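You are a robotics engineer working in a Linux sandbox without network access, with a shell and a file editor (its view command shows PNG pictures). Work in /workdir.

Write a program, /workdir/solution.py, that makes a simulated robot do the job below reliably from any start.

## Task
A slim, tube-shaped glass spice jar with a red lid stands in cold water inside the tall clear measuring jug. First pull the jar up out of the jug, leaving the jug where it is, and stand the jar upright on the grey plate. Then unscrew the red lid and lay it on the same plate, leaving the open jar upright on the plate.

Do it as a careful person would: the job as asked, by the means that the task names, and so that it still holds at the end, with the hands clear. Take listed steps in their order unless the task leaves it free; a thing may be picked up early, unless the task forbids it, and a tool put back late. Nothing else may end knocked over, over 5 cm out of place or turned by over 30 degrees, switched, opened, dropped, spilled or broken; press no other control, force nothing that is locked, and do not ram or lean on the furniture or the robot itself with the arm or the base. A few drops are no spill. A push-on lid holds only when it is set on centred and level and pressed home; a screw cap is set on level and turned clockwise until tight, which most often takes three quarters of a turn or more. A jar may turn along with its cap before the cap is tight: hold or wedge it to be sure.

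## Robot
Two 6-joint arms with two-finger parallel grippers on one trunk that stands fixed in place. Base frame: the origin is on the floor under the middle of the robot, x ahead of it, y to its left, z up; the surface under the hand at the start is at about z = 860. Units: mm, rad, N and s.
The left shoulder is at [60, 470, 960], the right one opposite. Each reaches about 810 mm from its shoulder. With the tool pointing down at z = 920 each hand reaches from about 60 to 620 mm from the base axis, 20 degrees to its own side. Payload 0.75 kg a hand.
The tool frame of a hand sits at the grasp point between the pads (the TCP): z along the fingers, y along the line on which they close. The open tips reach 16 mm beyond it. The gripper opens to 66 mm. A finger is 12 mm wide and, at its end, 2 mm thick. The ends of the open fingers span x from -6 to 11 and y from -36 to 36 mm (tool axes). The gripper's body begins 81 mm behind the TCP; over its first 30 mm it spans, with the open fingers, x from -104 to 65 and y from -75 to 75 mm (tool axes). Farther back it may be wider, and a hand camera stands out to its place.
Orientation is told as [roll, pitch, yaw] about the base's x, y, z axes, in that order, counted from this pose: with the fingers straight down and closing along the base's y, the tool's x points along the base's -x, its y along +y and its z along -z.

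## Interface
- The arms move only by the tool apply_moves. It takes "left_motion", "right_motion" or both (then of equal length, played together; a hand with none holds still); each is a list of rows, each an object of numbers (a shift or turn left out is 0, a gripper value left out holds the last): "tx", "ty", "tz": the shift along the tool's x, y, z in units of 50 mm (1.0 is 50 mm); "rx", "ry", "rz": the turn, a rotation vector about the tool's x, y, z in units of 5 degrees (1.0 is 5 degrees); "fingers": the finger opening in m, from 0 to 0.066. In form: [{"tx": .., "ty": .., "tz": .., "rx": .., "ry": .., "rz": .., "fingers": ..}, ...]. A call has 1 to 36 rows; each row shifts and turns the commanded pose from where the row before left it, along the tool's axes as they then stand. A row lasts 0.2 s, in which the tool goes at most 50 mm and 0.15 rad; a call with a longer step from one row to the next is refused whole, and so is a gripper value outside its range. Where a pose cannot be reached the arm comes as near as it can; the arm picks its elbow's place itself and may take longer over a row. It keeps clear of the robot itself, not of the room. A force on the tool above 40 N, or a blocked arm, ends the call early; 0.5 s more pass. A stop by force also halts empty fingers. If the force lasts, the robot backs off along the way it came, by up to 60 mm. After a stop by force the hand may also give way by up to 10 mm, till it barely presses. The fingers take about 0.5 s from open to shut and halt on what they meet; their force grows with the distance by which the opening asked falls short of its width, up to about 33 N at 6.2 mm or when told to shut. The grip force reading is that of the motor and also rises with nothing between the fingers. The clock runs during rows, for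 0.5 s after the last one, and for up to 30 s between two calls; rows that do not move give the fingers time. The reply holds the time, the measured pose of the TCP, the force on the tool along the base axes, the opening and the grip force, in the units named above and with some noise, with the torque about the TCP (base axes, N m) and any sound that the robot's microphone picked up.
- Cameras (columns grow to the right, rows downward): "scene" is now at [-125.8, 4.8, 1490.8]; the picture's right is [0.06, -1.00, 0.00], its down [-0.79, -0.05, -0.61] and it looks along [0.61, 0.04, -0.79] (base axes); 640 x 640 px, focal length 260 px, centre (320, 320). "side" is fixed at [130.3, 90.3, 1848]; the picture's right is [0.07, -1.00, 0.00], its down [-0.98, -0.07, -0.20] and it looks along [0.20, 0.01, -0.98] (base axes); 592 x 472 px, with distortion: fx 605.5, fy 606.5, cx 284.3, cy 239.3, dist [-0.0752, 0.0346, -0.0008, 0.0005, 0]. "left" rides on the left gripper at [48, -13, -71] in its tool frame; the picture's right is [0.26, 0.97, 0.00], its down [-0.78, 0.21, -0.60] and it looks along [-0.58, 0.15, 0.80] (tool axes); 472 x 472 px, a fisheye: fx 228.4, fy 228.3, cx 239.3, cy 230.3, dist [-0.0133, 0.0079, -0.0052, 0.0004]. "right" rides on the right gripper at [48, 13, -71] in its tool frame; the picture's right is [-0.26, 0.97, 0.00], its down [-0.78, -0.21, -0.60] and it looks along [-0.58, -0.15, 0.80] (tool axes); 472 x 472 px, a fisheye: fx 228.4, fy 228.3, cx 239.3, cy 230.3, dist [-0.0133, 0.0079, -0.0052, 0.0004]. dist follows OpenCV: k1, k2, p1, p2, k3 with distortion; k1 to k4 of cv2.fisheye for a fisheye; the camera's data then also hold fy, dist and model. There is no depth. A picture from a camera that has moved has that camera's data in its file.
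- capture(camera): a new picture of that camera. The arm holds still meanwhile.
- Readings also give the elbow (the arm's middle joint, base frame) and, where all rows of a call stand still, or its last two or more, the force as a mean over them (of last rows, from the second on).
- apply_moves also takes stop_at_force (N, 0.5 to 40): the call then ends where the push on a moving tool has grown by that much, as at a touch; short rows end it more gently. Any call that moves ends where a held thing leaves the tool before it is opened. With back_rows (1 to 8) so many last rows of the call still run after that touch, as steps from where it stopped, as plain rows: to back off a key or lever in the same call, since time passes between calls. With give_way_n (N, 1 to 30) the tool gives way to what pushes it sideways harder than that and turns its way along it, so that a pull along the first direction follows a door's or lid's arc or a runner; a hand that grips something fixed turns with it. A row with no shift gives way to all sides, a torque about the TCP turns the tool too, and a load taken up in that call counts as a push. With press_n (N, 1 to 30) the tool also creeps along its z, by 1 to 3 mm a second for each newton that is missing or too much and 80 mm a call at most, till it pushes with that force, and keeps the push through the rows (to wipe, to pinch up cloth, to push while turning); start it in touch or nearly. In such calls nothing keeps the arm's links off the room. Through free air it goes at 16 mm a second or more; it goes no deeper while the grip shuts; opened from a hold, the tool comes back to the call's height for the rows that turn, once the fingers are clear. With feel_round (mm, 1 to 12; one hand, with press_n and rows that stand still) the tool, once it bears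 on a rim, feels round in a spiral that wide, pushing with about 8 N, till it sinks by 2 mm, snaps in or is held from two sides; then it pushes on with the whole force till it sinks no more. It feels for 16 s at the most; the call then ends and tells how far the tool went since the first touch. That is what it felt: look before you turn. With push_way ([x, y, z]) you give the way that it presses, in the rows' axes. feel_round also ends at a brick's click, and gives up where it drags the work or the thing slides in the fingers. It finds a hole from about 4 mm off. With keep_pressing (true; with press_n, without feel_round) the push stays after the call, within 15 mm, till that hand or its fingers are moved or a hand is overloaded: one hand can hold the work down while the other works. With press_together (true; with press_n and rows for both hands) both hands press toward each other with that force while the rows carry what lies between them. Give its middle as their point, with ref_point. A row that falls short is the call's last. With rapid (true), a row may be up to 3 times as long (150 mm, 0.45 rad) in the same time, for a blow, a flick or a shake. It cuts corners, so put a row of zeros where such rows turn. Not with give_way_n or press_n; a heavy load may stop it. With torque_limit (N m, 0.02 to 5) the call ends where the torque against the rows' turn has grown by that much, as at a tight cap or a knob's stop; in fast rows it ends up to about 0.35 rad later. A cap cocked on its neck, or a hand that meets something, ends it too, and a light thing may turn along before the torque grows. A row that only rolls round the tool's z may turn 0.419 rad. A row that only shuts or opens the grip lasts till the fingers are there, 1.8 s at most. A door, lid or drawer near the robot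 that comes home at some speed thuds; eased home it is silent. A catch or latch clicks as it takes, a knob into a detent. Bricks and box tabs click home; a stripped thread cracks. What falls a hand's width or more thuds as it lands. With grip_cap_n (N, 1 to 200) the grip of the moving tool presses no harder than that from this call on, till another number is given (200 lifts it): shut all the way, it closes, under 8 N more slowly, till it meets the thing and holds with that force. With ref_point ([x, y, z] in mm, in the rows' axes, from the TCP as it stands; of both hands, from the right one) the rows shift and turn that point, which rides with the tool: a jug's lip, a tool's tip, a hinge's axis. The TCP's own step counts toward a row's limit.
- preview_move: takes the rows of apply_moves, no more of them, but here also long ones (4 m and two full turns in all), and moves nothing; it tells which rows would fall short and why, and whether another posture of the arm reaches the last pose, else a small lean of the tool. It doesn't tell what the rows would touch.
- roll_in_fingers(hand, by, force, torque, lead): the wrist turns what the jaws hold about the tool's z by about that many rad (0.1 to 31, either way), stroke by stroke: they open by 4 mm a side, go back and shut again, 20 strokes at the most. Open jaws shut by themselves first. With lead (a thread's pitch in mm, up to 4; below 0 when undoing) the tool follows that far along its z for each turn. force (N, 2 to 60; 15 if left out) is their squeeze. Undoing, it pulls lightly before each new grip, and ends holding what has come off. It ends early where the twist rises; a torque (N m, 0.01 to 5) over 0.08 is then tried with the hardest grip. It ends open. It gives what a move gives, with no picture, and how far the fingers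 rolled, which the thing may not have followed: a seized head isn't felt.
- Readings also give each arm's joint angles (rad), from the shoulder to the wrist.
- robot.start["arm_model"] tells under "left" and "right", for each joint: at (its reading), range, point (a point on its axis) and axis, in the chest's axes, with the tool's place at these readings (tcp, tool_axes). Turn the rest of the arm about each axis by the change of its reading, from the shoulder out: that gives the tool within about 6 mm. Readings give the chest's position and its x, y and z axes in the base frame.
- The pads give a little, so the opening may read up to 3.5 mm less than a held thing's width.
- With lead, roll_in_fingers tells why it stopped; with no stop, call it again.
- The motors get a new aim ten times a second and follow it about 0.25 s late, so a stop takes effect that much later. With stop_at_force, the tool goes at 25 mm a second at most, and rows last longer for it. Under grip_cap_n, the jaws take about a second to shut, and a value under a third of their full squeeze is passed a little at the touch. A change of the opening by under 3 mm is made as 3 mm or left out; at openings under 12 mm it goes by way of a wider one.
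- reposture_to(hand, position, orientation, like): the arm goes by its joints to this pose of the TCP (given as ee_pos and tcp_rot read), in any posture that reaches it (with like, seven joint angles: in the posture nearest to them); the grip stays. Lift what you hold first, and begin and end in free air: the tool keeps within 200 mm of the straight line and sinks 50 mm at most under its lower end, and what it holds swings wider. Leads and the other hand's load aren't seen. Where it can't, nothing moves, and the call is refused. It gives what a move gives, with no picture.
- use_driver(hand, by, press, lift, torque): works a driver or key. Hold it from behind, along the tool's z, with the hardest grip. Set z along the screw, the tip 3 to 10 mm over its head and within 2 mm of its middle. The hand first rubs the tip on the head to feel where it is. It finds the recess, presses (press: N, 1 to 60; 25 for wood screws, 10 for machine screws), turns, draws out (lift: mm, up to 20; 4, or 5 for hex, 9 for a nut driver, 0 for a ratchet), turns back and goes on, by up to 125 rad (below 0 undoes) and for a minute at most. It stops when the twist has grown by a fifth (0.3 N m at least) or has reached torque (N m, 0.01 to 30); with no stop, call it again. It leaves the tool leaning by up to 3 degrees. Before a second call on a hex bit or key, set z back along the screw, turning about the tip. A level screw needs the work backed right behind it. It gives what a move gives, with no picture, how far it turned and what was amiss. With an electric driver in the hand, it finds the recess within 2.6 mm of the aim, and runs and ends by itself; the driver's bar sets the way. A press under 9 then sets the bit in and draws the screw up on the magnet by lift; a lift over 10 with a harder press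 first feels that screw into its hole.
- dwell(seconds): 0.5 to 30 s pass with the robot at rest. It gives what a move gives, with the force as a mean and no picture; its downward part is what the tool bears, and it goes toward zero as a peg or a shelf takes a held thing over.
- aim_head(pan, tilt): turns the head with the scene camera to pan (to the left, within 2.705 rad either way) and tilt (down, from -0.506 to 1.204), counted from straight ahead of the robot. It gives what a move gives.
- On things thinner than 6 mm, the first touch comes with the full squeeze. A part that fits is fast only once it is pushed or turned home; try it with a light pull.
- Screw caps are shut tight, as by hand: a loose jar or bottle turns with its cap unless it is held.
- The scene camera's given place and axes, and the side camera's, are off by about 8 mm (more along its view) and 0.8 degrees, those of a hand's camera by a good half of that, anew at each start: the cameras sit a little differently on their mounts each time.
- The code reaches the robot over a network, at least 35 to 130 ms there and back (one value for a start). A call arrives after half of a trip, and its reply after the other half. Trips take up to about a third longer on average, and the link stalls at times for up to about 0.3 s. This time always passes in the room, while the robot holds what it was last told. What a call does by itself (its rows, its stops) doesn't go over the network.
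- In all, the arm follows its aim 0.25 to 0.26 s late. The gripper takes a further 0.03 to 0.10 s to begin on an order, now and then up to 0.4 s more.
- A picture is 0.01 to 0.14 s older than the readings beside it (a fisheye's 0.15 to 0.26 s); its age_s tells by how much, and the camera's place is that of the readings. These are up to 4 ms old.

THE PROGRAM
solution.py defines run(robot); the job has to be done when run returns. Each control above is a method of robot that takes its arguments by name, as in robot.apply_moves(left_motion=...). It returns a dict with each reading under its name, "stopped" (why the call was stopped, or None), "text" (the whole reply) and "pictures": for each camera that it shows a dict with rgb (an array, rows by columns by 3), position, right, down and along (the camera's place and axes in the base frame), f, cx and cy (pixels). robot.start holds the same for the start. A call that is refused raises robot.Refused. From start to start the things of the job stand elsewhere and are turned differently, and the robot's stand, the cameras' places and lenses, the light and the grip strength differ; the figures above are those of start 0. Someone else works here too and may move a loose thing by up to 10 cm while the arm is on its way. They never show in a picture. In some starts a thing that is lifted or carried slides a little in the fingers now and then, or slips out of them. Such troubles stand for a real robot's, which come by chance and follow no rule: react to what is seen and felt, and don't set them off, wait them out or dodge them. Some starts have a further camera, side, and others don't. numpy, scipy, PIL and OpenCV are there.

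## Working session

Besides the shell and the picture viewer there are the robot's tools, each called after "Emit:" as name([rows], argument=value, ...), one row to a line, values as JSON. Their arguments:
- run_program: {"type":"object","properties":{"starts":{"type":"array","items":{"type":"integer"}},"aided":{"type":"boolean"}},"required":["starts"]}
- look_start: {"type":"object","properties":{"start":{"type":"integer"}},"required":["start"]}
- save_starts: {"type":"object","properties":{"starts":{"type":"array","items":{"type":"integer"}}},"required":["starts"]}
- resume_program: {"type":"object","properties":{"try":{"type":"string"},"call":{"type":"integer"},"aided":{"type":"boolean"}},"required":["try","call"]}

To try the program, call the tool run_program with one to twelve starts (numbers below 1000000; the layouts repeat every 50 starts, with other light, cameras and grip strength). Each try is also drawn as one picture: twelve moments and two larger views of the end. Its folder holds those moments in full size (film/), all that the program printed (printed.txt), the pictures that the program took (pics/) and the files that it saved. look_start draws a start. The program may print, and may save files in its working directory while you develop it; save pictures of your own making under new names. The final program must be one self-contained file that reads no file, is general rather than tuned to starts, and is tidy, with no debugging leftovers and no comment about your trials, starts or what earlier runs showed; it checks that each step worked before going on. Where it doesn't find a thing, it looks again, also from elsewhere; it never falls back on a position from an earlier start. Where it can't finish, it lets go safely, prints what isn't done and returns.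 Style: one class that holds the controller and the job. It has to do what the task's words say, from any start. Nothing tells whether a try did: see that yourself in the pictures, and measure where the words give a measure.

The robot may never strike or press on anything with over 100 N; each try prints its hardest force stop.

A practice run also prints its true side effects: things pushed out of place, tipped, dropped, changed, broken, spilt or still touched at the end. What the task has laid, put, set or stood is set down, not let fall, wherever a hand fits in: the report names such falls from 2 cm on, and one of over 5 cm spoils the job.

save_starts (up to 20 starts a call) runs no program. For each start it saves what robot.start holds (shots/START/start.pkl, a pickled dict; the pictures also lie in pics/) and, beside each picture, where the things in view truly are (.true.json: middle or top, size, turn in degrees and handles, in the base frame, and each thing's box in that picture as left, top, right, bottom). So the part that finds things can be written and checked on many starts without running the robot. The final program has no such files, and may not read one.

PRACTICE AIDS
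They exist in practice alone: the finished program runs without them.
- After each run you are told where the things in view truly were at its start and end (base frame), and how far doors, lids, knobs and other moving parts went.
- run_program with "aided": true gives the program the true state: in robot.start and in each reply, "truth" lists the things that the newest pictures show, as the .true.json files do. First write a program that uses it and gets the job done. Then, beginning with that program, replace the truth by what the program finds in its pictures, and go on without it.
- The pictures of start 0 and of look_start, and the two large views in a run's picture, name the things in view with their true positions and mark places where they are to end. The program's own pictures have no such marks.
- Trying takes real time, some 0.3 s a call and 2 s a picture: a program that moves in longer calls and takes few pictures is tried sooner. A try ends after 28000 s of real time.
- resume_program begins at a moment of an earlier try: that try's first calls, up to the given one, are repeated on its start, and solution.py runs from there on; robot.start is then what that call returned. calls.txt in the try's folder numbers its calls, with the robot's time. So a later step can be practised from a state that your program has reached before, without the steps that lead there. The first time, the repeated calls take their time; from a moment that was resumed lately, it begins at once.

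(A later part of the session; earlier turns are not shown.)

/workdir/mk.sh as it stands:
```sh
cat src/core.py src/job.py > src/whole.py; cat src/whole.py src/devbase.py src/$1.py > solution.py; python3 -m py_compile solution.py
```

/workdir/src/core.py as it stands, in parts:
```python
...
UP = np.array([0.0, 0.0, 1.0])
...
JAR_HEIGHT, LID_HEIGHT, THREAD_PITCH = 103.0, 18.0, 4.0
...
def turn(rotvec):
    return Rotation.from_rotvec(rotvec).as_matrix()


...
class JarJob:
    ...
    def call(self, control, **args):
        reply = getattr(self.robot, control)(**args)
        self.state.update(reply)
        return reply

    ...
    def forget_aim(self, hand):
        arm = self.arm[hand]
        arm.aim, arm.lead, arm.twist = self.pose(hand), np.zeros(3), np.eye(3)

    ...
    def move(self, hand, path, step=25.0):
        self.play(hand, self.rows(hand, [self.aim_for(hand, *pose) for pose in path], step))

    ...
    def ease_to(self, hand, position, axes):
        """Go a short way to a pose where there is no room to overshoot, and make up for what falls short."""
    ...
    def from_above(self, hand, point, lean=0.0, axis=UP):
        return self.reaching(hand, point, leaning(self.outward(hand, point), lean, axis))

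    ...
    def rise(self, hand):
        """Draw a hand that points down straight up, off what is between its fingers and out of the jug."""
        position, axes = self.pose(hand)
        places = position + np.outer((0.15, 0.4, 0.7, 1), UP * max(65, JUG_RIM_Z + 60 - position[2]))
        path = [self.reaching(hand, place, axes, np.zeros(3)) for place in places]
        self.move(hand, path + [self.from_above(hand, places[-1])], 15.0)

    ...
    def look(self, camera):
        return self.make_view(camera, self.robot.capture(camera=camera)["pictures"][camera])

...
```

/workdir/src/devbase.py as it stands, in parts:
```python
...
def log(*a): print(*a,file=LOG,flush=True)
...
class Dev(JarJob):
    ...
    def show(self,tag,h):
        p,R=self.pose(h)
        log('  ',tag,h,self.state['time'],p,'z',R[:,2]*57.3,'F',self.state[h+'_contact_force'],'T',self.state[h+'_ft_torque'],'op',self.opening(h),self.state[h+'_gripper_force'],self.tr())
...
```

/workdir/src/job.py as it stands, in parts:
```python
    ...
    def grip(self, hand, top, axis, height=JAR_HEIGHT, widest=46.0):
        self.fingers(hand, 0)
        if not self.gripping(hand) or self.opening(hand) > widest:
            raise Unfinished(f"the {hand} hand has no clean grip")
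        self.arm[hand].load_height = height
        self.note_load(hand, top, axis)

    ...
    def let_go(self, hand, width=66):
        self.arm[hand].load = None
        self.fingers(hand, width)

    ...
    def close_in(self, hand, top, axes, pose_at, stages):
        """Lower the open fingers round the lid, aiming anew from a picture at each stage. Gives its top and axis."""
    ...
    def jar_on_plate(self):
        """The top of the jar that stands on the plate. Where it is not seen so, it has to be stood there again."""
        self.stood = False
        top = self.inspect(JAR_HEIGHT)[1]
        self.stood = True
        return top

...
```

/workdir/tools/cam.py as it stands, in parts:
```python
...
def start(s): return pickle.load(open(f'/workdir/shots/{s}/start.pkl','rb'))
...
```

```bash
cd /workdir && sed -n '/MARK unscrew/,$p' runs/042_start90616/log.txt | grep -v "  red \| plate " | cut -c1-250 | head -70; cat shots/0/*.true.json | head -c 1500
```

```text
== MARK unscrew call 73 t 97.4
   settle r [ 360.  -150.7 1077. ] [0.1 0.2 1.9] lead [ 0.3 -1.3  1.2]
  look #16 right lid [ 374 -115  961] t0 y-174 | jar [ 374 -115  916] t0 y-174
   settle r [ 380.1 -124.5 1036.6] [ 0.7  0.2 -1.4] lead [-0.4 -1.5  2.6]
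  look #17 right lid [ 374 -115  961] t0 y-174 | jar [ 374 -115  916] t0 y-174
   settle r [ 379.9 -121.7  991.1] [-0.7 -1.6 -1. ] lead [0.3 0.1 3.7]
  look #18 right lid [ 374 -115  961] t0 y-174 | jar [ 374 -115  916] t0 y-174
   ease r [ 379.2 -119.1  937.2] [ 0.3 -1.3  0.7] lead [0.3 0.1 3.7]
   grip right 109.0 [ 379.5 -120.   937.4] z [  0.   -0.1 -57.3] F [0.5, 0.4, 7.5] T [-0.25, -0.09, 0.01] op 41.4 33.2 lid [ 376 -118  961] t2 y-175 | jar [ 376 -117  917] t2 y-175
   settle r [ 375.6 -124.3 1106.2] [ 0.2  0.9 -2.7] lead [ 0.  -0.8  6.4]
  look #19 right lid [ 371 -122 1128] t5 y-174 | jar [ 372 -119 1083] t5 y-174
   settle r [ 200.5  -60.3 1029.6] [-0.9 -0.8  3.8] lead [ 0.9 -0.   2.5]
  look #20 right lid [ 193  -58 1056] t1 y-117 | jar [ 193  -57 1012] t1 y-117
   settle l [177.8  20.9 997.6] [ 0.3  4.3 -5.6] [-0.7  0.1 -0.4] lead [ 0.4 -4.3  6.1]
  look #21 left lid [ 193  -59 1055] t1 y-117 | jar [ 193  -58 1011] t1 y-117
   settle l [202.   -8.7 992.8] [ 1.   0.1 -2.7] [-1.1 -1.   2.1] [ 1.1 -0.4 -0.9] lead [-0.6 -3.1  7.6]
  look #22 left lid [ 193  -59 1054] t1 y-118 | jar [ 193  -58 1010] t1 y-118
   ease l [215.8 -55.6 994.7] [-0.7  1.2 -0.5] lead [-0.6 -3.1  7.6]
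   grip left 138.9 [213.2 -55.8 993.7] z [ 16.1 -55.    0.4] F [-4.3, 11.0, 2.0] T [-0.43, -0.09, 0.06] op 38.4 32.8 lid [ 195  -60 1054] t1 y-118 | jar [ 195  -59 1009] t1 y-118
   before right 138.9 [ 201.7  -62.5 1030.8] z [  0.5  -0.5 -57.3] F [-1.3, -4.5, -0.9] T [0.41, -0.13, 0.01] op 41.4 33.1 lid [ 195  -60 1054] t1 y-118 | jar [ 195  -59 1009] t1 y-118
   let go right 139.8 [ 200.4  -62.2 1030.6] z [  0.2  -0.4 -57.3] F [-0.1, 0.7, 2.8] T [-0.38, 0.01, -0.02] op 60.4 0.0 lid [ 195  -60 1054] t1 y-118 | jar [ 195  -59 1009] t1 y-118
   settle r [ 200.   -58.8 1071.9] [ 0.4 -0.5 -1.4] lead [0.5 0.5 4. ]
  look #23 right lid [ 195  -60 1054] t1 y-118 | jar [ 195  -59 1009] t1 y-118
   settle r [ 202.4  -65.2 1082.5] [-0.8  0.6  2.3] [-0.2 -0.8 -0.3] lead [1.5 0.8 2.1]
  look #24 right lid [ 196  -61 1053] t1 y-118 | jar [ 196  -60 1009] t1 y-118
   settle r [ 203.   -66.4 1063.7] [0.2 0.7 0.7] lead [1.3 0.1 1.3]
  look #25 right lid [ 196  -61 1053] t1 y-118 | jar [ 196  -60 1009] t1 y-118
   grip right 155.8 [ 203.2  -65.5 1063.1] z [  0.3  -0.3 -57.3] F [-4.8, -11.6, 0.2] T [0.57, -0.21, 0.02] op 37.2 33.2 lid [ 196  -61 1052] t1 y-118 | jar [ 196  -60 1008] t1 y-118
   before right 163.2 [ 206.5  -65.2 1059.5] z [  0.3  -1.8 -57.3] F [4.0, 10.6, 13.4] T [-0.32, -0.02, 0.01] op 37.2 33.0 lid [ 200  -61 1049] t3 y-4 | jar [ 199  -60 1003] t3 y-116
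   let go right 164.4 [ 206.5  -65.1 1059.3] z [  0.3  -1.8 -57.3] F [1.7, 3.2, 5.8] T [-0.31, 0.05, 0.02] op 56.2 0.1 lid [ 197  -62 1049] t3 y-4 | jar [ 198  -60 1003] t3 y-116
   settle r [ 205.6  -66.4 1076. ] [-0.3 -0.5  0.8] lead [1.6 0.6 0.6]
  look #26 right lid [ 197  -62 1049] t3 y-4 | jar [ 197  -60 1003] t3 y-116
   settle r [ 204.5  -67.7 1059.1] [ 1.1  1.3 -0.7] lead [ 0.5 -0.7  1.3]
  look #27 right lid [ 197  -62 1049] t3 y-4 | jar [ 197  -60 1004] t3 y-116
   grip right 174.4 [ 205.6  -66.5 1058.2] z [  0.2  -0.4 -57.3] F [-1.1, -1.6, 2.4] T [0.43, -0.16, -0.03] op 38.0 33.0 lid [ 197  -62 1049] t3 y-4 | jar [ 197  -60 1003] t3 y-116
   before right 182.0 [ 206.3  -66.1 1058.2] z [  0.5  -0.8 -57.3] F [3.6, 11.2, 14.1] T [-0.15, -0.21, -0.02] op 38.0 32.9 lid [ 201  -63 1049] t4 y110 | jar [ 199  -60 1002] t4 y-116
   let go right 183.2 [ 206.1  -66.5 1057.1] z [  0.4  -1.  -57.3] F [1.6, 3.6, 5.0] T [-0.19, 0.11, -0.02] op 55.9 0.1 lid [ 198  -64 1049] t4 y109 | jar [ 198  -60 1002] t4 y-116
   settle r [ 205.7  -66.9 1075.5] [-0.2  0.9  0.7] lead [ 0.8 -1.6  0.5]
  look #28 right lid [ 197  -64 1050] t4 y109 | jar [ 197  -60 1003] t4 y-116
   settle r [ 204.8  -69.5 1059.3] [-0.3 -1.4  0.9] lead [ 1.1 -0.3 -0.4]
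  look #29 right lid [ 197  -64 1050] t4 y109 | jar [ 197  -60 1003] t4 y-116
   grip right 193.2 [ 204.   -70.5 1059.8] z [  0.3  -0.2 -57.3] F [2.2, 9.4, 9.4] T [-0.09, 0.02, 0.0] op 37.6 32.7 lid [ 197  -66 1049] t6 y110 | jar [ 197  -61 1002] t6 y-116
== MARK lay_lid call 131 t 199.5
  look #30 right lid [ 201  -66 1082] t6 y168 | jar [ 197  -61 1002] t7 y-116
   settle r [ 375.4 -135.4 1050. ] [-0.5 -0.6 -1.3] lead [1.6 0.3 0.9]
  look #31 right lid [ 371 -132 1039] t8 y145 | jar [ 197  -61 1002] t7 y-116
   settle r [ 353.  -156.4  922. ] [1.9 1.  1.7] [-1.6 -0.5 -0.6] lead [ 1.4 -0.3 -0.2]
  look #32 right lid [ 348 -153  911] t8 y144 | jar [ 196  -61 1003] t7 y-116
   settle r [ 351.2 -148.8  922.6] [ 0.7 -0.2  0.4] lead [ 0.7 -0.1 -0.6]
   before right 226.2 [ 352.6 -148.1  886.6] z [  0.1   0.6 -57.3] F [-3.1, -4.3, 5.4] T [0.24, -0.39, 0.0] op 37.6 32.0 lid [ 350 -145  877] t4 y144 | jar [ 196  -61 1003] t7 y-116
   let go right 227.3 [ 351.5 -150.1  883.7] z [ -0.4  -0.1 -57.3] F [-2.3, -4.1, 2.4] T [0.34, -0.18, -0.01] op 65.7 0.1 lid [ 350 -144  875] t0 y146 | jar [ 196  -61 1003] t7 y-116
   down right 12/12.7/6 9/9.3/5 6/6.5/6 3/3.5/6 0/2.9/12 -3/2.2/16 -6/1.9/18
   rise right 227.3 [ 351.5 -150.1  883.7] z [ -0.4  -0.1 -57.3] F [-2.3, -4.1, 2.4] T [0.34, -0.18, -0.01] op 65.7 0.1 lid [ 350 -144  875] t0 y146 | jar [ 196  -61 1003] t7 y-116
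   settle r [ 358.  -140.9 1077. ] [ 1.   0.9 -0.8] lead [-0.3 -1.   0.2]
  look #33 right lid [ 350 -144  875] t0 y146 | jar [ 196  -61 1004] t7 y-116
== MARK stand_open_jar call 158 t 233.0
   settle r [ 203.   -63.7 1081.3] [-0.9 -0.8  1.3] lead [ 0.6 -0.2 -1. ]
   settle r [ 203.4  -64.1 1026.3] [1.2 0.7 0.2] lead [-0.6 -0.9 -1.2]
   grip right 242.0 [ 203.7  -63.8 1026.1] z [  0.4  -0.4 -57.3] F [-3.2, -8.3, 1.2] T [0.48, -0.27, 0.0] op 42.2 33.4 lid [ 350 -144  875] t0 y146 | jar [ 197  -61 1004] t7 y-116
   before left 242.0 [216.1 -57.4 987.8] z [ 16.3 -54.9  -0.4] F [1.0, -0.6, 0.8] T [-0.24, 0.0, 0.04] op 38.0 31.5 lid [ 350 -144  875] t0 y146 | jar [ 197  -61 1004] t7 y-116
   let go left 243.2 [216.1 -57.4 987.9] z [ 16.3 -54.9  -0.3] F [2.5, -1.5, -2.1] T [0.27, 0.05, -0.1] op 66.1 0.0 lid [ 350 -144  875] t0 y146 | jar [ 197  -61 1001] t6 y-116
   settle r [ 203.7  -63.9 1105.7] [-0.7 -0.4 -2.9] lead [ 0.1 -0.5  1.7]
   settle r [ 379.8 -133.9 1015. ] [ 0.5 -0.4  0.6] lead [-0.4 -0.   1.1]
  look #34 right lid [ 350 -144  875] t0 y146 | jar [ 376 -131  994] t6 y-174
   settle r [ 394.6 -111.6  977.4] [-1.4  0.8 -0.4] lead [ 1.  -0.9  1.5]
  look #35 right lid [ 350 -144  875] t0 y146 | jar [ 389 -108  955] t6 y-173
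   settle r [ 395.1 -109.2  976.9] [ 0.5  0.5 -0.2] lead [ 0.5 -1.3  1.7]
   before right 279.6 [ 396.8 -109.2  938.6] z [  0.3   0.3 -57.3] F [-4.1, -4.7, 0.9] T [0.36, -0.35, 0.02] op 41.8 33.0 lid [ 350 -144  875] t0 y146 | jar [ 392 -107  917] t3 y-174
   let go right 280.8 [ 396.1 -109.8  938.2] z [  0.1   0.1 -57.3] F [-2.4, -0.4, 2.7] T [0.27, -0.22, 0.01] op 65.7 0.1 lid [ 350 -144  875] t0 y146 | jar [ 392 -105  916] t0 y-174
   down right 12/12.1/5 9/9.7/5 6/6.3/5 3/3.1/4 0/0.9/5 -3/-0.1/9 -6/-0.3/15cat: 'shots/0/*.true.json': No such file or directory
```

```bash
cd /workdir && cp src/core.py src/core_v9.py; cp src/job.py src/job_v9.py; grep MARK runs/041_start81224/log.txt runs/041_start81628/log.txt runs/041_start82032/log.txt; cat > src/exp17.py <<'E'
def run(robot):
    name={-158:'041_start81224',40:'041_start81628',-208:'041_start82032'}
    y=[t for t in robot.start['truth'] if t['name']=='side plate'][0]['centre'][1]
    j=Dev(robot,(name[min(name,key=lambda k:abs(k-y))],'unscrew')); j.state.update(robot.start)
    h=j.worker; top=j.jar_on_plate()
    square=j.from_above(h,top)[1]; wound=square@turn([0,0,2.6])
    j.move(h,[(top+UP*70,a) for a in (square,wound)])
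    top,_=j.close_in(h,top,[UP],lambda p:(p,wound),[(40,3,56),(12,2,56)])
    j.ease_to(h,top-UP*0,wound); j.grip(h,top,UP,LID_HEIGHT)
    for f in (8,15,22,30):
        rows=[{},{},{},{},{}]+[{'rz':-1.2}]*8+[{}]
        r=j.call('apply_moves',**{h+'_motion':rows},press_n=f); j.forget_aim(h); j.look(h); j.show(f'press {f}',h); log(j.T['side plate']['yaw'])
    j.let_go(h); j.rise(h); j.look('scene')
E
sh mk.sh exp17
```

```text
runs/041_start81224/log.txt:== MARK stand_jar call 7 t 16.5
runs/041_start81224/log.txt:== MARK unscrew call 73 t 105.4
runs/041_start81224/log.txt:== MARK lay_lid call 109 t 174.4
runs/041_start81224/log.txt:== MARK stand_open_jar call 135 t 209.7
runs/041_start81224/log.txt:== MARK end call 171 t 268.6
runs/041_start81628/log.txt:== MARK stand_jar call 6 t 9.8
runs/041_start81628/log.txt:== MARK unscrew call 54 t 73.1
runs/041_start81628/log.txt:== MARK lay_lid call 92 t 148.6
runs/041_start81628/log.txt:== MARK stand_open_jar call 119 t 185.9
runs/041_start81628/log.txt:== MARK end call 158 t 252.1
runs/041_start82032/log.txt:== MARK stand_jar call 7 t 15.1
runs/041_start82032/log.txt:== MARK unscrew call 73 t 106.8
runs/041_start82032/log.txt:== MARK lay_lid call 111 t 178.1
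runs/041_start82032/log.txt:== MARK stand_open_jar call 137 t 213.8
runs/041_start82032/log.txt:== MARK end call 175 t 276.7
```

```bash
cd /workdir && ls && ls src tools && wc -l src/core.py src/job.py && cat src/exp17.py && cat mk.sh && ls runs | tail -30
```

```text
__pycache__
mk.sh
out
pics
runs
shots
solution.py
src
start0
tools
src:
core.py
core_old.py
core_v2.py
core_v3.py
core_v4.py
core_v5.py
core_v6.py
core_v7.py
core_v8.py
core_v9.py
devbase.py
exp1.py
exp10.py
exp11.py
exp12.py
exp13.py
exp14.py
exp15.py
exp16.py
exp17.py
exp2.py
exp3.py
exp4.py
exp5.py
exp6.py
exp7.py
exp8.py
exp9.py
full.py
job.py
job_old.py
job_v3.py
job_v4.py
job_v5.py
job_v6.py
job_v7.py
job_v8.py
job_v9.py
plate.py
whole.py

tools:
brief.sh
cal2.py
cam.py
cj.py
clear.py
depths.py
fallen.py
fing.py
first.py
fit_fing.py
fk.py
joints.py
manh.py
mkcal.py
mont.py
reg.py
replay.py
rv.py
summ.py
t_cal.py
t_cj.py
t_cj2.py
t_dz.py
t_fall.py
t_fall2.py
t_foot.py
t_fp.py
t_held.py
t_line.py
t_opt.py
t_plate.py
t_sw.py
  560 src/core.py
  536 src/job.py
 1096 total
def run(robot):
    name={-158:'041_start81224',40:'041_start81628',-208:'041_start82032'}
    y=[t for t in robot.start['truth'] if t['name']=='side plate'][0]['centre'][1]
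    j=Dev(robot,(name[min(name,key=lambda k:abs(k-y))],'unscrew')); j.state.update(robot.start)
    h=j.worker; top=j.jar_on_plate()
    square=j.from_above(h,top)[1]; wound=square@turn([0,0,2.6])
    j.move(h,[(top+UP*70,a) for a in (square,wound)])
    top,_=j.close_in(h,top,[UP],lambda p:(p,wound),[(40,3,56),(12,2,56)])
    j.ease_to(h,top-UP*0,wound); j.grip(h,top,UP,LID_HEIGHT)
    for f in (8,15,22,30):
        rows=[{},{},{},{},{}]+[{'rz':-1.2}]*8+[{}]
        r=j.call('apply_moves',**{h+'_motion':rows},press_n=f); j.forget_aim(h); j.look(h); j.show(f'press {f}',h); log(j.T['side plate']['yaw'])
    j.let_go(h); j.rise(h); j.look('scene')
cat src/core.py src/job.py > src/whole.py; cat src/whole.py src/devbase.py src/$1.py > solution.py; python3 -m py_compile solution.py
040_start70618
040_start70719
040_start70820
040_start70921
040_start71022
040_start71123
041_start81224
041_start81325
041_start81426
041_start81527
041_start81628
041_start81729
041_start81830
041_start81931
041_start82032
041_start82133
041_start82234
041_start82335
042_start90013
042_start90114
042_start90226
042_start90325
042_start90418
042_start90517
042_start90616
042_start90728
042_start90815
042_start90919
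042_start91020
042_start91121
```

```bash
cd /workdir && cat src/core.py
```

```text
"""Pull the spice jar out of the jug, stand it on the plate, unscrew its lid and lay the lid beside it.

Lengths are in mm, angles in rad. A pose is (position, axes). A jar is (middle of the lid's top, axis).
"""
from types import SimpleNamespace

import cv2
import numpy as np
from scipy.ndimage import map_coordinates
from scipy.optimize import least_squares
from scipy.spatial.transform import Rotation

HANDS = ("left", "right")
UP = np.array([0.0, 0.0, 1.0])
TOOL_DOWN = np.diag([-1.0, 1.0, -1.0])

# The things. Round shapes are rings of (depth under the lid's top, radius).
JAR_HEIGHT, LID_HEIGHT, THREAD_PITCH = 103.0, 18.0, 4.0
LID = ((0.0, 17.8), (1.5, 19.3), (18.0, 19.3))
SPICE = ((96.0, 20.5), (99.7, 20.2))
JUG_FLOOR_Z, JUG_RIM_Z, WATER_DEPTH, WATER_RADIUS = 864.0, 1005.0, 57.0, 52.0
PLATE_RADIUS, PLATE_FLOOR_Z, PLATE_RIM_Z = 99.7, 866.5, 880.0
WORK_AREA, WORK_RADIUS, LYING_Z = np.array([430.0, 0.0, 0.0]), 480.0, 888.0

# The robot. A finger's edges and corners are in the tool's axes, with the fingers shut.
LINK, ARM_REACH, WRIST_TO_TCP, PAD_X = 303.0, 570.0, 200.0, 3.6
CARRY_Z, BODY_DEPTH, JUG_LEAN, STROKE = JUG_RIM_Z + 28, 30.0, 0.1, 5.5
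BEFORE_CHEST = np.array([200.0, 0.0, 957.0])
FINGER_EDGES = (((-1.2, 0.2, 16.0), (-21.4, 5.7, -40.0)), ((14.8, 15.4, -15.0), (8.4, 2.4, 16.0)),
                ((7.0, 0.2, 16.0), (0.2, 0.2, 16.0)))
FINGER_CORNERS = np.array([(21, 27, -31), (-20, 5.3, -35), (-1.2, 2.4, 16), (8.4, 2.4, 16)])
CAMERA_PLACE, CAMERA_CORNER = np.array([48.2, -12.8, -71.2]), np.array([65.0, 0.0, -85.0])
CAMERA_AXES = np.array([[0.2562, 0.9666, 0.0], [-0.7758, 0.2056, -0.5966], [-0.5767, 0.1529, 0.8026]])
COMPASS = np.exp(2j * np.pi * np.arange(60) / 60).view(float).reshape(-1, 2)


def norm(v):
    return np.linalg.norm(v, axis=-1)


def unit(v):
    return v / norm(v)[..., None]


def at_height(point, z):
    return np.array([point[0], point[1], z])


def turn(rotvec):
    return Rotation.from_rotvec(rotvec).as_matrix()


def turn_between(a, b):
    return Rotation.from_matrix(b @ a.T).as_rotvec()


def nearest_rotation(m):
    u, _, vt = np.linalg.svd(m)
    return u @ vt


def leaning(heading, lean, axis=UP):
    """Tool axes that point down along an axis, with the tips swung toward the heading by lean."""
    y = unit(np.cross(axis, heading))
    z = np.cross(y, axis) * np.sin(lean) - axis * np.cos(lean)
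    return np.column_stack([np.cross(y, z), y, z])


def pads_at(point, axes):
    return point - PAD_X * axes[:, 0], axes


def ring(centre, radius, axis=UP, count=90):
    a = unit(np.cross(axis, [0.3, 0.9, 0.1]))
    t = np.linspace(0, 2 * np.pi, count, endpoint=False)[:, None]
    return centre + radius * (np.cos(t) * a + np.sin(t) * np.cross(axis, a))


def sample(image, uv):
    return map_coordinates(image, [uv[..., 1], uv[..., 0]], order=1, mode="nearest")


def to_pixels(view, local):
    k = view.dist
    if view.fisheye:
        r = np.hypot(local[..., 0], local[..., 1]) + 1e-9
        t = np.arctan2(r, local[..., 2])
        bent = t * np.polyval([k[3], k[2], k[1], k[0], 1.0], np.minimum(t, 1.6) ** 2)
        return local[..., :2] * (bent / r)[..., None] * view.f + view.centre
    x, y = np.moveaxis(local[..., :2] / np.maximum(local[..., 2:], 1e-6), -1, 0)
    r2 = x * x + y * y
    gain = np.polyval([k[4], k[1], k[0], 1.0], np.minimum(r2, 1.5))
    bent = [x * gain + 2 * k[2] * x * y + k[3] * (r2 + 2 * x * x),
            y * gain + 2 * k[3] * x * y + k[2] * (r2 + 2 * y * y)]
    return np.stack(bent, -1) * view.f + view.centre


def project(view, points):
    return to_pixels(view, (points - view.position) @ view.axes)


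def rays(view, uv):
    wanted = (np.asarray(uv, float) - view.centre) / view.f
    flat = wanted.copy()
    for _ in range(10):
        if view.fisheye:
            t = norm(flat)[..., None] + 1e-9
            local = np.concatenate([flat * np.sin(t) / t, np.cos(t)], -1)
        else:
            local = np.concatenate([flat, np.ones_like(flat[..., :1])], -1)
        flat += wanted - (to_pixels(view, local) - view.centre) / view.f
    return unit(local) @ view.axes.T


def on_level(view, uv, z):
    way = rays(view, uv)
    return view.position + way * (z - view.position[2]) / np.minimum(way[..., 2:], -1e-3)


def outline(view, top, axis, shape):
    """The outermost pixel of a round shape in each direction of the compass."""
    uv = project(view, np.vstack([ring(top - axis * depth, radius, axis) for depth, radius in shape]))
    return uv[(uv @ COMPASS.T).argmax(0)]


def red_edge(view, rim, gap):
    """How well rims lie on the edge of something red, across a gap that points outward."""
    return np.clip(sample(view.red, rim - gap) - sample(view.red, rim + gap), -0.1, 0.25).mean(-1)


def robust_fit(misses, start, doubt):
    """Parameters that make most of the misses small, each held toward zero as far as its doubt is small."""
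    def costs(change):
        miss = misses(change)
        return np.r_[np.sign(miss) * np.sqrt(np.log1p(miss ** 2)), change / doubt]
    return least_squares(costs, start, x_scale=np.minimum(doubt, 10.0)).x


class Unfinished(Exception):
    pass


class JarJob:
    def __init__(self, robot):
        self.robot = robot
        self.state = dict(robot.start)
        self.fixed_cameras = {camera: np.array(picture["position"], float)
                              for camera, picture in robot.start["pictures"].items() if camera not in HANDS}
        self.plate = self.jug = self.plumb = self.lid_offset = self.seat = self.worker = self.holder = None
        self.stood, self.lid_off, self.plate_lost, self.failures = False, False, False, 0
        self.arm = {}
        for hand, side in zip(HANDS, (1, -1)):
            flip = np.array([1, side, 1])
            self.arm[hand] = SimpleNamespace(
                side=side, other=HANDS[side > 0], load=None, load_height=None, calibrated=False,
                shoulder=np.add(robot.start["chest position"], robot.start["arm_model"][hand]["point"][1]),
                camera_place=CAMERA_PLACE * flip,
                camera_axes=nearest_rotation((CAMERA_AXES * flip * [[side], [1], [1]]).T))
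            self.forget_aim(hand)

    # ---- Moving

    def call(self, control, **args):
        reply = getattr(self.robot, control)(**args)
        self.state.update(reply)
        return reply

    def pose(self, hand):
        axes = Rotation.from_euler("xyz", self.state[hand + "_tcp_rot"]).as_matrix() @ TOOL_DOWN
        return np.array(self.state[hand + "_ee_pos"], float), axes

    def opening(self, hand):
        return self.state[hand + "_opening"]

    def forget_aim(self, hand):
        arm = self.arm[hand]
        arm.aim, arm.lead, arm.twist = self.pose(hand), np.zeros(3), np.eye(3)

    def aim_for(self, hand, position, axes):
        """The command that brings the soft arm to a pose."""
        arm = self.arm[hand]
        return position + arm.lead, arm.twist @ axes

    def rows(self, hand, aims, step):
        position, axes = self.arm[hand].aim
        rows = []
        for goal, goal_axes in aims:
            spin = turn_between(axes, goal_axes)
            count = int(max(norm(goal - position) / step, norm(spin) / 0.12)) + 1
            for _ in range(count):
                values = np.r_[axes.T @ (goal - position) / 50, np.degrees(axes.T @ spin) / 5] / count
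                rows.append(dict(zip(("tx", "ty", "tz", "rx", "ry", "rz"), values.tolist())))
                axes = turn(spin / count) @ axes
            position = goal
        self.arm[hand].aim = position, axes
        return rows

    def play(self, hand, rows, **options):
        for first in range(0, len(rows), 36):
            reply = self.call("apply_moves", **{hand + "_motion": rows[first:first + 36]}, **options)
            trouble = reply["stopped"] or next((key for key in reply if "out of reach" in key), None)
            if trouble:
                self.forget_aim(hand)
                raise Unfinished(trouble)

    def move(self, hand, path, step=25.0):
        self.play(hand, self.rows(hand, [self.aim_for(hand, *pose) for pose in path], step))

    def wound_back(self, hand, position, axes):
        """A command from which every joint reaches the given one with its friction taken up the same way."""
        shoulder, wrist = self.arm[hand].shoulder, position - WRIST_TO_TCP * axes[:, 2]
        span, hinge = wrist - shoulder, np.cross(UP, self.outward(hand, wrist))
        elbow = shoulder + span / 2 + np.sqrt(max(LINK ** 2 - span @ span / 4, 0)) * unit(np.cross(span, hinge))
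        fold = 0.022 if axes[2, 2] > -0.5 else -0.022
        lift = 0.028 + 0.035 * norm(span[:2]) / 1000
        for point, spin in ((wrist, -0.01 * hinge), (elbow, fold * hinge), (shoulder, -lift * hinge), (shoulder, 0.01 * UP)):
            position, axes = point + turn(spin) @ (position - point), turn(spin) @ axes
        return position, axes

    def settle(self, hand, position, axes, within=2.0, step=25.0, via=()):
        """Go to a pose, and correct the command until the hand really is there."""
        arm = self.arm[hand]
        for _ in range(4):
            aim = self.aim_for(hand, position, axes)
            rows = self.rows(hand, [self.aim_for(hand, *pose) for pose in via] + [self.wound_back(hand, *aim)], step)
            self.play(hand, rows + [{}, {}] + self.rows(hand, [aim], 10.0) + [{}])
            now, now_axes = self.pose(hand)
            arm.lead, arm.twist, via = aim[0] - now, aim[1] @ now_axes.T, ()
            if norm(arm.lead) > 45:
                self.forget_aim(hand)
                raise Unfinished(f"the {hand} arm is held up")
            if norm(now - position) < within and norm(turn_between(now_axes, axes)) < 0.025:
                return

    def ease_to(self, hand, position, axes):
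        """Go a short way to a pose where there is no room to overshoot, and make up for what falls short."""
        self.move(hand, [(position, axes)], 8.0)
        for _ in range(2):
            short = np.clip(position - self.pose(hand)[0], -4, [4, 4, 0])
            if norm(short) > 2.0:
                self.arm[hand].lead += short
                self.move(hand, [(position, axes)], 4.0)

    def swing(self, hand, position, axes):
        """Go by the joints: the only way between pointing down and pointing sideways, past the straight wrist."""
        like = np.array(self.state[hand + "_joint angles"]) * [1, 1, 0, 1, 0, 0, 0]
        orientation = Rotation.from_matrix(axes @ TOOL_DOWN).as_euler("xyz")
        stopped = self.call("reposture_to", hand=hand, position=position.tolist(),
                            orientation=orientation.tolist(), like=like.tolist())["stopped"]
        self.forget_aim(hand)
        if stopped:
            raise Unfinished(stopped)
        self.arm[hand].aim = position, axes

    def fingers(self, hand, width, force=200):
        self.play(hand, [{"fingers": width / 1000}, {}], grip_cap_n=force)

    def outward(self, hand, point):
        return unit((point - self.arm[hand].shoulder) * [1, 1, 0])

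    def distance(self, hand, point):
        return norm((point - self.arm[hand].shoulder)[:2])

    def drawn_in(self, hand, point, distance):
        """The point, drawn toward the shoulder until it lies within a distance of it."""
        return point - self.outward(hand, point) * max(self.distance(hand, point) - distance, 0)

    def nearest_hand(self, point):
        return min(HANDS, key=lambda hand: self.distance(hand, point))

    def sideways(self, hand):
        return self.state[hand + "_joint angles"][5] < 0.3

    def reaching(self, hand, point, axes, tool_point=(PAD_X, 0, 0)):
        """The pose with a point of the tool at a place, tilted toward the shoulder as far as the arm's reach needs."""
        hinge = np.cross(self.outward(hand, point), UP)
        for tilt in np.arange(0, 1.0, 0.01):
            tilted = turn(hinge * tilt) @ axes
            position = point - tilted @ tool_point
            if norm(position - WRIST_TO_TCP * tilted[:, 2] - self.arm[hand].shoulder) < ARM_REACH:
                return position, tilted
        raise Unfinished(f"the {hand} hand does not reach far enough")

    def from_above(self, hand, point, lean=0.0, axis=UP):
        return self.reaching(hand, point, leaning(self.outward(hand, point), lean, axis))

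    def rest_pose(self, hand):
        return self.from_above(hand, self.arm[hand].shoulder + [200, -110 * self.arm[hand].side, 160])

    def turning_pose(self, hand, toward):
        return self.from_above(hand, self.arm[hand].shoulder + self.outward(hand, toward) * 270 + UP * 150)

    def rise(self, hand):
        """Draw a hand that points down straight up, off what is between its fingers and out of the jug."""
        position, axes = self.pose(hand)
        places = position + np.outer((0.15, 0.4, 0.7, 1), UP * max(65, JUG_RIM_Z + 60 - position[2]))
        path = [self.reaching(hand, place, axes, np.zeros(3)) for place in places]
        self.move(hand, path + [self.from_above(hand, places[-1])], 15.0)

    def back_off(self, hand):
        """Draw a hand that points sideways back, off what is between its fingers."""
        position, axes = self.pose(hand)
        back = np.clip(self.distance(hand, position) - 320, 0, 100) * unit(at_height(axes[:, 2], 0))
        position[2] = max(position[2] + 5, PLATE_RIM_Z + 65)
        self.move(hand, [(position, axes), (position - back + UP * 20, axes)], 15.0)

    def withdraw(self, hand):
        """Take an empty hand to its place of rest."""
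        if self.sideways(hand):
            if self.pose(hand)[0][2] < 1050:
                self.back_off(hand)
                position, axes = self.pose(hand)
                self.move(hand, [(at_height(position, 1035), leaning(axes[:, 2], 1.35))], 15.0)
            self.swing(hand, *self.turning_pose(hand, self.pose(hand)[0]))
        elif self.pose(hand)[0][2] < 1090:
            self.rise(hand)
        self.move(hand, [self.rest_pose(hand)], 35.0)

    # ---- Seeing

    def look(self, camera):
        return self.make_view(camera, self.robot.capture(camera=camera)["pictures"][camera])

    def make_view(self, camera, picture):
        rgb = np.asarray(picture["rgb"], np.float32)
        r, g, b = np.moveaxis(cv2.GaussianBlur(rgb, (0, 0), 0.8), -1, 0)
        orange, crimson = np.maximum(g - b, 0), np.maximum(b - g, 0)
        view = SimpleNamespace(
            camera=camera, rgb=rgb, grey=(r + g + b) / 3, red=np.maximum(r - g - orange - 8 * crimson, 0) / (r + 40),
            hidden=np.pad(np.zeros_like(r[2:, 2:]), 1, constant_values=1),
            fisheye=picture.get("model") == "fisheye", dist=picture.get("dist", np.zeros(5)),
            f=np.array([picture["f"], picture.get("fy", picture["f"])]), centre=np.array([picture["cx"], picture["cy"]]),
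            position=np.array(picture["position"], float),
            axes=nearest_rotation(np.array([picture["right"], picture["down"], picture["along"]], float).T))
        if camera in HANDS:
            arm, (position, axes) = self.arm[camera], self.pose(camera)
            if not arm.calibrated and not arm.load:
                self.calibrate(view)
            view.position, view.axes = position + axes @ arm.camera_place, axes @ arm.camera_axes
            view.hidden = np.maximum(view.hidden, self.own_hand(view))
        return view

    def own_hand(self, view):
        """The pixels of a hand camera that show its own hand, or nothing."""
        arm = self.arm[view.camera]
        mask = np.ones(view.grey.shape, np.uint8)
        cv2.circle(mask, tuple(view.centre.astype(int).tolist()), 243, 0, -1)
        blade = [(-1.2, 0, 16), (8.4, 0, 16), (8.4, 2.4, 16), (14.8, 15.4, -15), (20, 5, -30), (20, 22, -30), (-24, 6, -46)]
        knuckle = [(x, y, z) for x, z in ((21, -31), (29, -40), (29, -50), (22, -66), (-24, -66), (-24, -46)) for y in (5.5, 27)]
        parts = [np.add(part, [0, self.opening(view.camera) / 2, 0]) * [1, side, 1] for part in (blade, knuckle) for side in (-1, 1)]
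        parts.append(np.array([(x, y, z) for x in (-24, 20) for y in (-75, 75) for z in (-64, -66)]))
        parts.append(np.array([(x, y, z) for x in (-104, 0) for y in (-75, 75) for z in (-66, -110)]))
        for corners in parts:
            lines = np.linspace(corners[:, None], corners[None], 12).reshape(12, -1, 3)
            uv = np.round(to_pixels(view, (lines - arm.camera_place) @ arm.camera_axes)).astype(np.int32)
            part = np.zeros_like(mask)
            cv2.polylines(part, list(np.ascontiguousarray(uv.transpose(1, 0, 2))), False, 1)
            cv2.drawContours(mask, cv2.findContours(part, cv2.RETR_EXTERNAL, cv2.CHAIN_APPROX_SIMPLE)[0], -1, 1, -1)
        return cv2.dilate(mask, np.ones((7, 7), np.uint8))

    def calibrate(self, view):
        """Find how a camera sits on its hand from the edges of the fingers."""
        def pixels(shift, spin=np.zeros(3)):
            return to_pixels(view, (points - arm.camera_place - shift[..., None, :]) @ turn(spin) @ arm.camera_axes)

        def misses(change):
            return ((edges - pixels(change[:3], change[3:])) * out).sum(1)

        arm, gap = self.arm[view.camera], [0, self.opening(view.camera) / 2, 0]
        lines = np.array([np.linspace(a, b, 14)[1:-1] + gap for a, b in FINGER_EDGES])
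        points = np.vstack([*lines, *lines[:, ::-1] * [1, -1, 1]])
        along = unit(np.gradient(pixels(np.zeros(3)).reshape(6, -1, 2), axis=1)).reshape(-1, 2)
        out = along[:, ::-1] * [-1, 1]
        light, span = np.log(view.grey + 30), np.arange(-14.0, 14.1)
        shifts = np.stack(np.meshgrid(span, span, span), -1).reshape(-1, 3)
        uv = pixels(shifts)
        scores = np.clip(sample(light, uv + 2.5 * out) - sample(light, uv - 2.5 * out), -0.3, 0.5).sum(1)
        change = np.r_[shifts[scores.argmax()], 0, 0, 0]
        for _ in range(3):
            probes = pixels(change[:3], change[3:])[:, None] + out[:, None] * np.arange(-4, 4.1, 0.25)[:, None]
            rise = sample(view.grey, probes + 0.7 * out[:, None]) - sample(view.grey, probes - 0.7 * out[:, None])
            edges, seen = probes[np.arange(len(probes)), rise.argmax(1)], rise.max(1) > 10
            change = robust_fit(lambda c: misses(c) * seen / 0.5, change, np.repeat([20, 0.01], 3))
        if np.reshape(seen & (np.abs(misses(change)) < 1.0), (6, -1)).mean(1).min() > 0.4:
            arm.camera_place, arm.camera_axes = arm.camera_place + change[:3], turn(change[3:]) @ arm.camera_axes
            arm.calibrated = True

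    def red_blobs(self, view, place, within):
        """Places at the height of a given one where a red patch has the size of the lid, the nearest first."""
        found = []
        for level in (0.25, 0.12):
            for patch in cv2.findContours((view.red > level).astype(np.uint8), cv2.RETR_LIST, cv2.CHAIN_APPROX_NONE)[0]:
                hull = cv2.moments(cv2.convexHull(patch))
                if hull["m00"] > 25:
                    centre = np.array([hull["m10"], hull["m01"]]) / hull["m00"]
                    top = on_level(view, centre, place[2] - LID_HEIGHT / 2) + UP * LID_HEIGHT / 2
                    area = cv2.contourArea(outline(view, top, UP, LID).astype(np.float32))
                    if 0.4 * area < hull["m00"] < 1.7 * area and all(norm(top - other) > 8 for other in found):
                        found.append(top)
        found = [top for top in found if norm(top - place) < within and self.distance(self.nearest_hand(top), top) < 720]
        return sorted(found, key=lambda top: norm(top - place))

    def nudged(self, view, point, rim, facing, spread):
        """The point, shifted across the view so that the facing part of its rim lies on the edge of something red."""
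        distance = norm(point - view.position)
        scale = view.f[0] / distance
        span = np.linspace(-spread, spread, 2 * int(spread) + 1) * scale
        shifts = np.stack(np.meshgrid(span, span), -1).reshape(-1, 1, 2)
        best = red_edge(view, rim[facing] + shifts, max(2.0 * scale, 1.5) * COMPASS[facing]).argmax()
        middle = project(view, point)
        before, after = rays(view, [middle, middle + shifts[best, 0]])
        return point + distance * (after - before)

    def fit_red(self, view, top, axis, shape, height_doubt, sway=0.001):
        """Fit a round shape to red edges: its top, its axis and the share of its free outline that agrees."""
        def placed(change):
            return top + change[:3], turn([*change[3:], 0]) @ axis

        def misses(change):
            return ((edges - outline(view, *placed(change), shape)) * COMPASS).sum(1)

        change, scale = np.zeros(5), view.f[0] / norm(top - view.position)
        doubt = np.array([12, 12, height_doubt, sway, sway])
        for reach in (5.0, 3.0, 1.5):
            offsets = np.linspace(-1, 1, 61)[:, None] * max(reach * scale, 2.5)
            probes = outline(view, *placed(change), shape)[:, None] + COMPASS[:, None] * offsets
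            fall = sample(view.red, probes - COMPASS[:, None]) - sample(view.red, probes + COMPASS[:, None])
            edges = probes[np.arange(len(probes)), fall.argmax(1)]
            free = sample(view.hidden, edges) == 0
            seen = free & (fall.max(1) > 0.04)
            change = robust_fit(lambda c: misses(c) * seen / max(0.5, 0.15 * reach * scale), change, doubt)
        return *placed(change), np.sum(seen & (np.abs(misses(change)) < 1.3)) / max(free.sum(), 25)

    def see_lid(self, view, guesses):
        """The top and the axis of a lid close to the hand, from the guess at them that fits best, or None."""
        fits = [self.fit_red(view, self.nudged(view, top, outline(view, top, axis, LID), slice(None), 12.0), axis, LID, 8)
                for top, axis in guesses]
        top, axis, share = max(fits, key=lambda fit: fit[2])
        return (top, axis) if share > 0.55 else None

    def spot_lid(self, view, place, within):
        """The top and the axis of the upright lid at about the height of a place, within a distance of it, or None."""
        best, best_score = None, 1.15
        for blob in self.red_blobs(view, place, within):
            guess = self.nudged(view, blob, outline(view, blob, UP, LID), slice(None), 12.0)
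            top, axis, share = self.fit_red(view, guess, UP, LID, 8, sway=0.4)
            rim = outline(view, top, axis, LID)
            inside, outside = (np.median(sample(view.red, rim + (rim - rim.mean(0)) * gap)) for gap in (-0.25, 0.3))
            score = share + 2 * inside - 8 * outside
            if score > best_score and top[2] > place[2] - 32:
                best, best_score = guess, score
        if best is not None:
            return self.fit_red(view, best, UP, LID, 8 if norm(best - view.position) < 165 else 0.5)[:2]

    def see_jar(self, view, top, axis, spread, least_share=0.4):
        """The whole jar near where it is expected, seen from its side by its lid and its spice, or None."""
        for reach in (spread, 6.0):
            foot = top - axis * JAR_HEIGHT
            upper = COMPASS @ (project(view, top) - project(view, foot)) > 0
            rim = outline(view, top, axis, LID + SPICE)
            top, foot = self.nudged(view, top, rim, upper, reach), self.nudged(view, foot, rim, ~upper, reach + 5)
            scale, axis = np.clip(JAR_HEIGHT / norm(top - foot), 0.85, 1.15), unit(top - foot)
            top = view.position + (top - view.position) * scale
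        top, axis, share = self.fit_red(view, top, axis, LID + SPICE, 8, sway=0.05)
        return (top, axis) if share > least_share else None

    def spot_fallen(self, view, place, within):
        """The jar lying near a place, or None: two red ends, of which the spice is the more orange."""
        def orange(middle):
            uv = project(view, np.array([ring(middle, radius) for radius in (5, 10, 15, 20)]))
            r, g, b = (sample(view.rgb[..., k], uv) for k in range(3))
            return np.average((g - b) / np.maximum(r - g, 20), weights=sample(view.red, uv) ** 2 + 1e-9)

        ways = np.pad(COMPASS, ((0, 0), (0, 1)))
        for blob in self.red_blobs(view, at_height(place, LYING_Z + LID_HEIGHT / 2), within):
            end = blob - UP * LID_HEIGHT / 2
            red = sample(view.red, project(view, end + ways[:, None] * np.arange(75, 101, 5)[:, None]))
            axis = -ways[red.sum(1).argmax()]
            seen = self.see_jar(view, end + axis * LID_HEIGHT / 2, axis, 12.0, least_share=0.8)
            if seen:
                top, axis = seen
                foot = top - axis * JAR_HEIGHT
                if abs(top[2] - LYING_Z) < 45 and norm(((top + foot) / 2 - self.jug)[:2]) > 68:
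                    return seen if orange(foot + axis * 8) > orange(top - axis * 8) else (foot, -axis)

    def spot_jar(self, view, place, within):
        """The jar near a place, or None. Once it has been handled, it may be lying."""
        return self.jug is not None and self.spot_fallen(view, place, within) or self.spot_lid(view, place, within)

    def see_water(self, view, top):
        """The middle of the water's surface round the jar, by its dark edge, or None."""
        span = np.arange(-45, 46, 1.5)
        centres = top + np.stack(np.meshgrid(span, span, -WATER_DEPTH), -1).reshape(-1, 3)
        rings = np.array([ring(0, WATER_RADIUS + offset, count=48) for offset in (-1.5, 2)])
        uv = project(view, centres[:, None, None] + rings)
        light = sample(np.log(view.grey + 30), uv)
        rise = (light[:, 1] - light[:, 0]) * (sample(view.hidden, uv).max(1) == 0)
        best = np.clip(rise, -0.03, 0.1).sum(1).argmax()
        return centres[best] if np.mean(rise[best] > 0.025) > 0.65 else None

    def sees_mouth(self, view, top):
        """Whether the open jar's mouth, a ring of glints, shows near where it is expected."""
        span = np.arange(-16, 17, 2.0)
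        shifts = np.stack(np.meshgrid(span, span, 0), -1).reshape(-1, 1, 1, 3)
        rings = np.array([ring(top, radius, count=36) for radius in range(12, 21)])
        light = sample(np.log(view.grey + 30), project(view, rings + shifts))
        return np.mean(np.ptp(light, axis=1) > 0.1, axis=1).max() > 0.7

    def round_places(self, view, near, spread):
        """The places at the height of the plate's rim that look most like a circle of its size."""
        span = np.arange(-spread - 130, spread + 130, 3.0)
        grid = np.dstack([*np.meshgrid(near[0] + span, near[1] + span), np.full((len(span),) * 2, PLATE_RIM_Z)])
        uv = project(view, grid)
        light = cv2.GaussianBlur(sample(np.log(view.grey + 30), uv), (0, 0), 0.8)
        slope = cv2.Sobel(light, cv2.CV_64F, 1, 0) + 1j * cv2.Sobel(light, cv2.CV_64F, 0, 1)
        edges = slope ** 2 / (np.abs(slope) ** 2 + 0.15 ** 2) * (sample(view.hidden, uv) == 0)
        steps = np.arange(-120, 121, 3.0)
        spoke = steps + 1j * steps[:, None]
        band = np.exp(-0.5 * ((np.abs(spoke) - PLATE_RADIUS) / 3) ** 2)
        kernel = band * np.exp(2j * np.angle(spoke)) / band.sum()
        score = sum(cv2.filter2D(part(edges), -1, part(kernel)) for part in (np.real, np.imag))
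        peaks = (score == cv2.dilate(score, np.ones((9, 9)))) & (norm((grid - near)[..., :2]) < spread)
        return grid[peaks][np.argsort(-score[peaks])[:4]]

    def fit_plate(self, view, centre):
        """Fit the plate's rim: its middle, and the share of it that has an edge and plain grey inside."""
        def rim(change, radius=PLATE_RADIUS):
            return project(view, ring(centre + change[:3], radius, turn([*change[3:], 0]) @ UP))

        def misses(change):
            return ((edges - rim(change)) * out).sum(1)

        doubt = np.array([300, 300, 5, 0.04, 0.04] if view.camera in HANDS else [300, 300, 2, 0.003, 0.003])
        light, change = np.log(view.grey + 30), np.zeros(5)
        for reach in (12.0, 6.0, 3.0):
            points = rim(change)
            out = unit(np.roll(points, 1, 0) - np.roll(points, -1, 0))[:, ::-1] * [1, -1]
            reaches = np.maximum(np.abs(((rim(change, PLATE_RADIUS + reach) - points) * out).sum(1)), 2)
            probes = points[:, None] + out[:, None] * np.outer(reaches, np.linspace(-1, 1, 41))[..., None]
            contrast = np.abs(sample(light, probes + out[:, None]) - sample(light, probes - out[:, None]))
            edges = probes[np.arange(len(probes)), contrast.argmax(1)]
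            free = sample(view.hidden, edges) == 0
            seen = free & (contrast.max(1) > 0.04)
            change = robust_fit(lambda c: misses(c) * seen / 0.7, change, doubt)
        good = seen & (np.abs(misses(change)) < 1.0)
        inside = np.array([rim(change, radius) for radius in (55, 70, 90)])
        colour = np.stack([sample(view.rgb[..., k], inside) for k in range(3)])
        tone, around = sample(light, inside), sample(light, rim(change, PLATE_RADIUS + 18))
        if good.any():
            usual = np.median(tone[:, good])
            plain = (np.ptp(colour, axis=0) < 0.3 * colour.max(0) + 5) & (np.abs(tone - usual) < 0.17)
            good &= (plain.sum(0) >= 2) & (0.05 < np.percentile(around[good], 85) - usual < 1.0)
        return centre + change[:3], good.sum() / max(free.sum(), 65)

    def see_plate(self, view, near, spread=140, least_share=0.3):
        """The middle of the plate's floor, or None."""
        fits = [self.fit_plate(view, centre) for centre in self.round_places(view, near, spread)]
        centre, share = max(fits, key=lambda fit: fit[1], default=(None, 0))
        return centre - UP * (PLATE_RIM_Z - PLATE_FLOOR_Z) if share > least_share else None
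```

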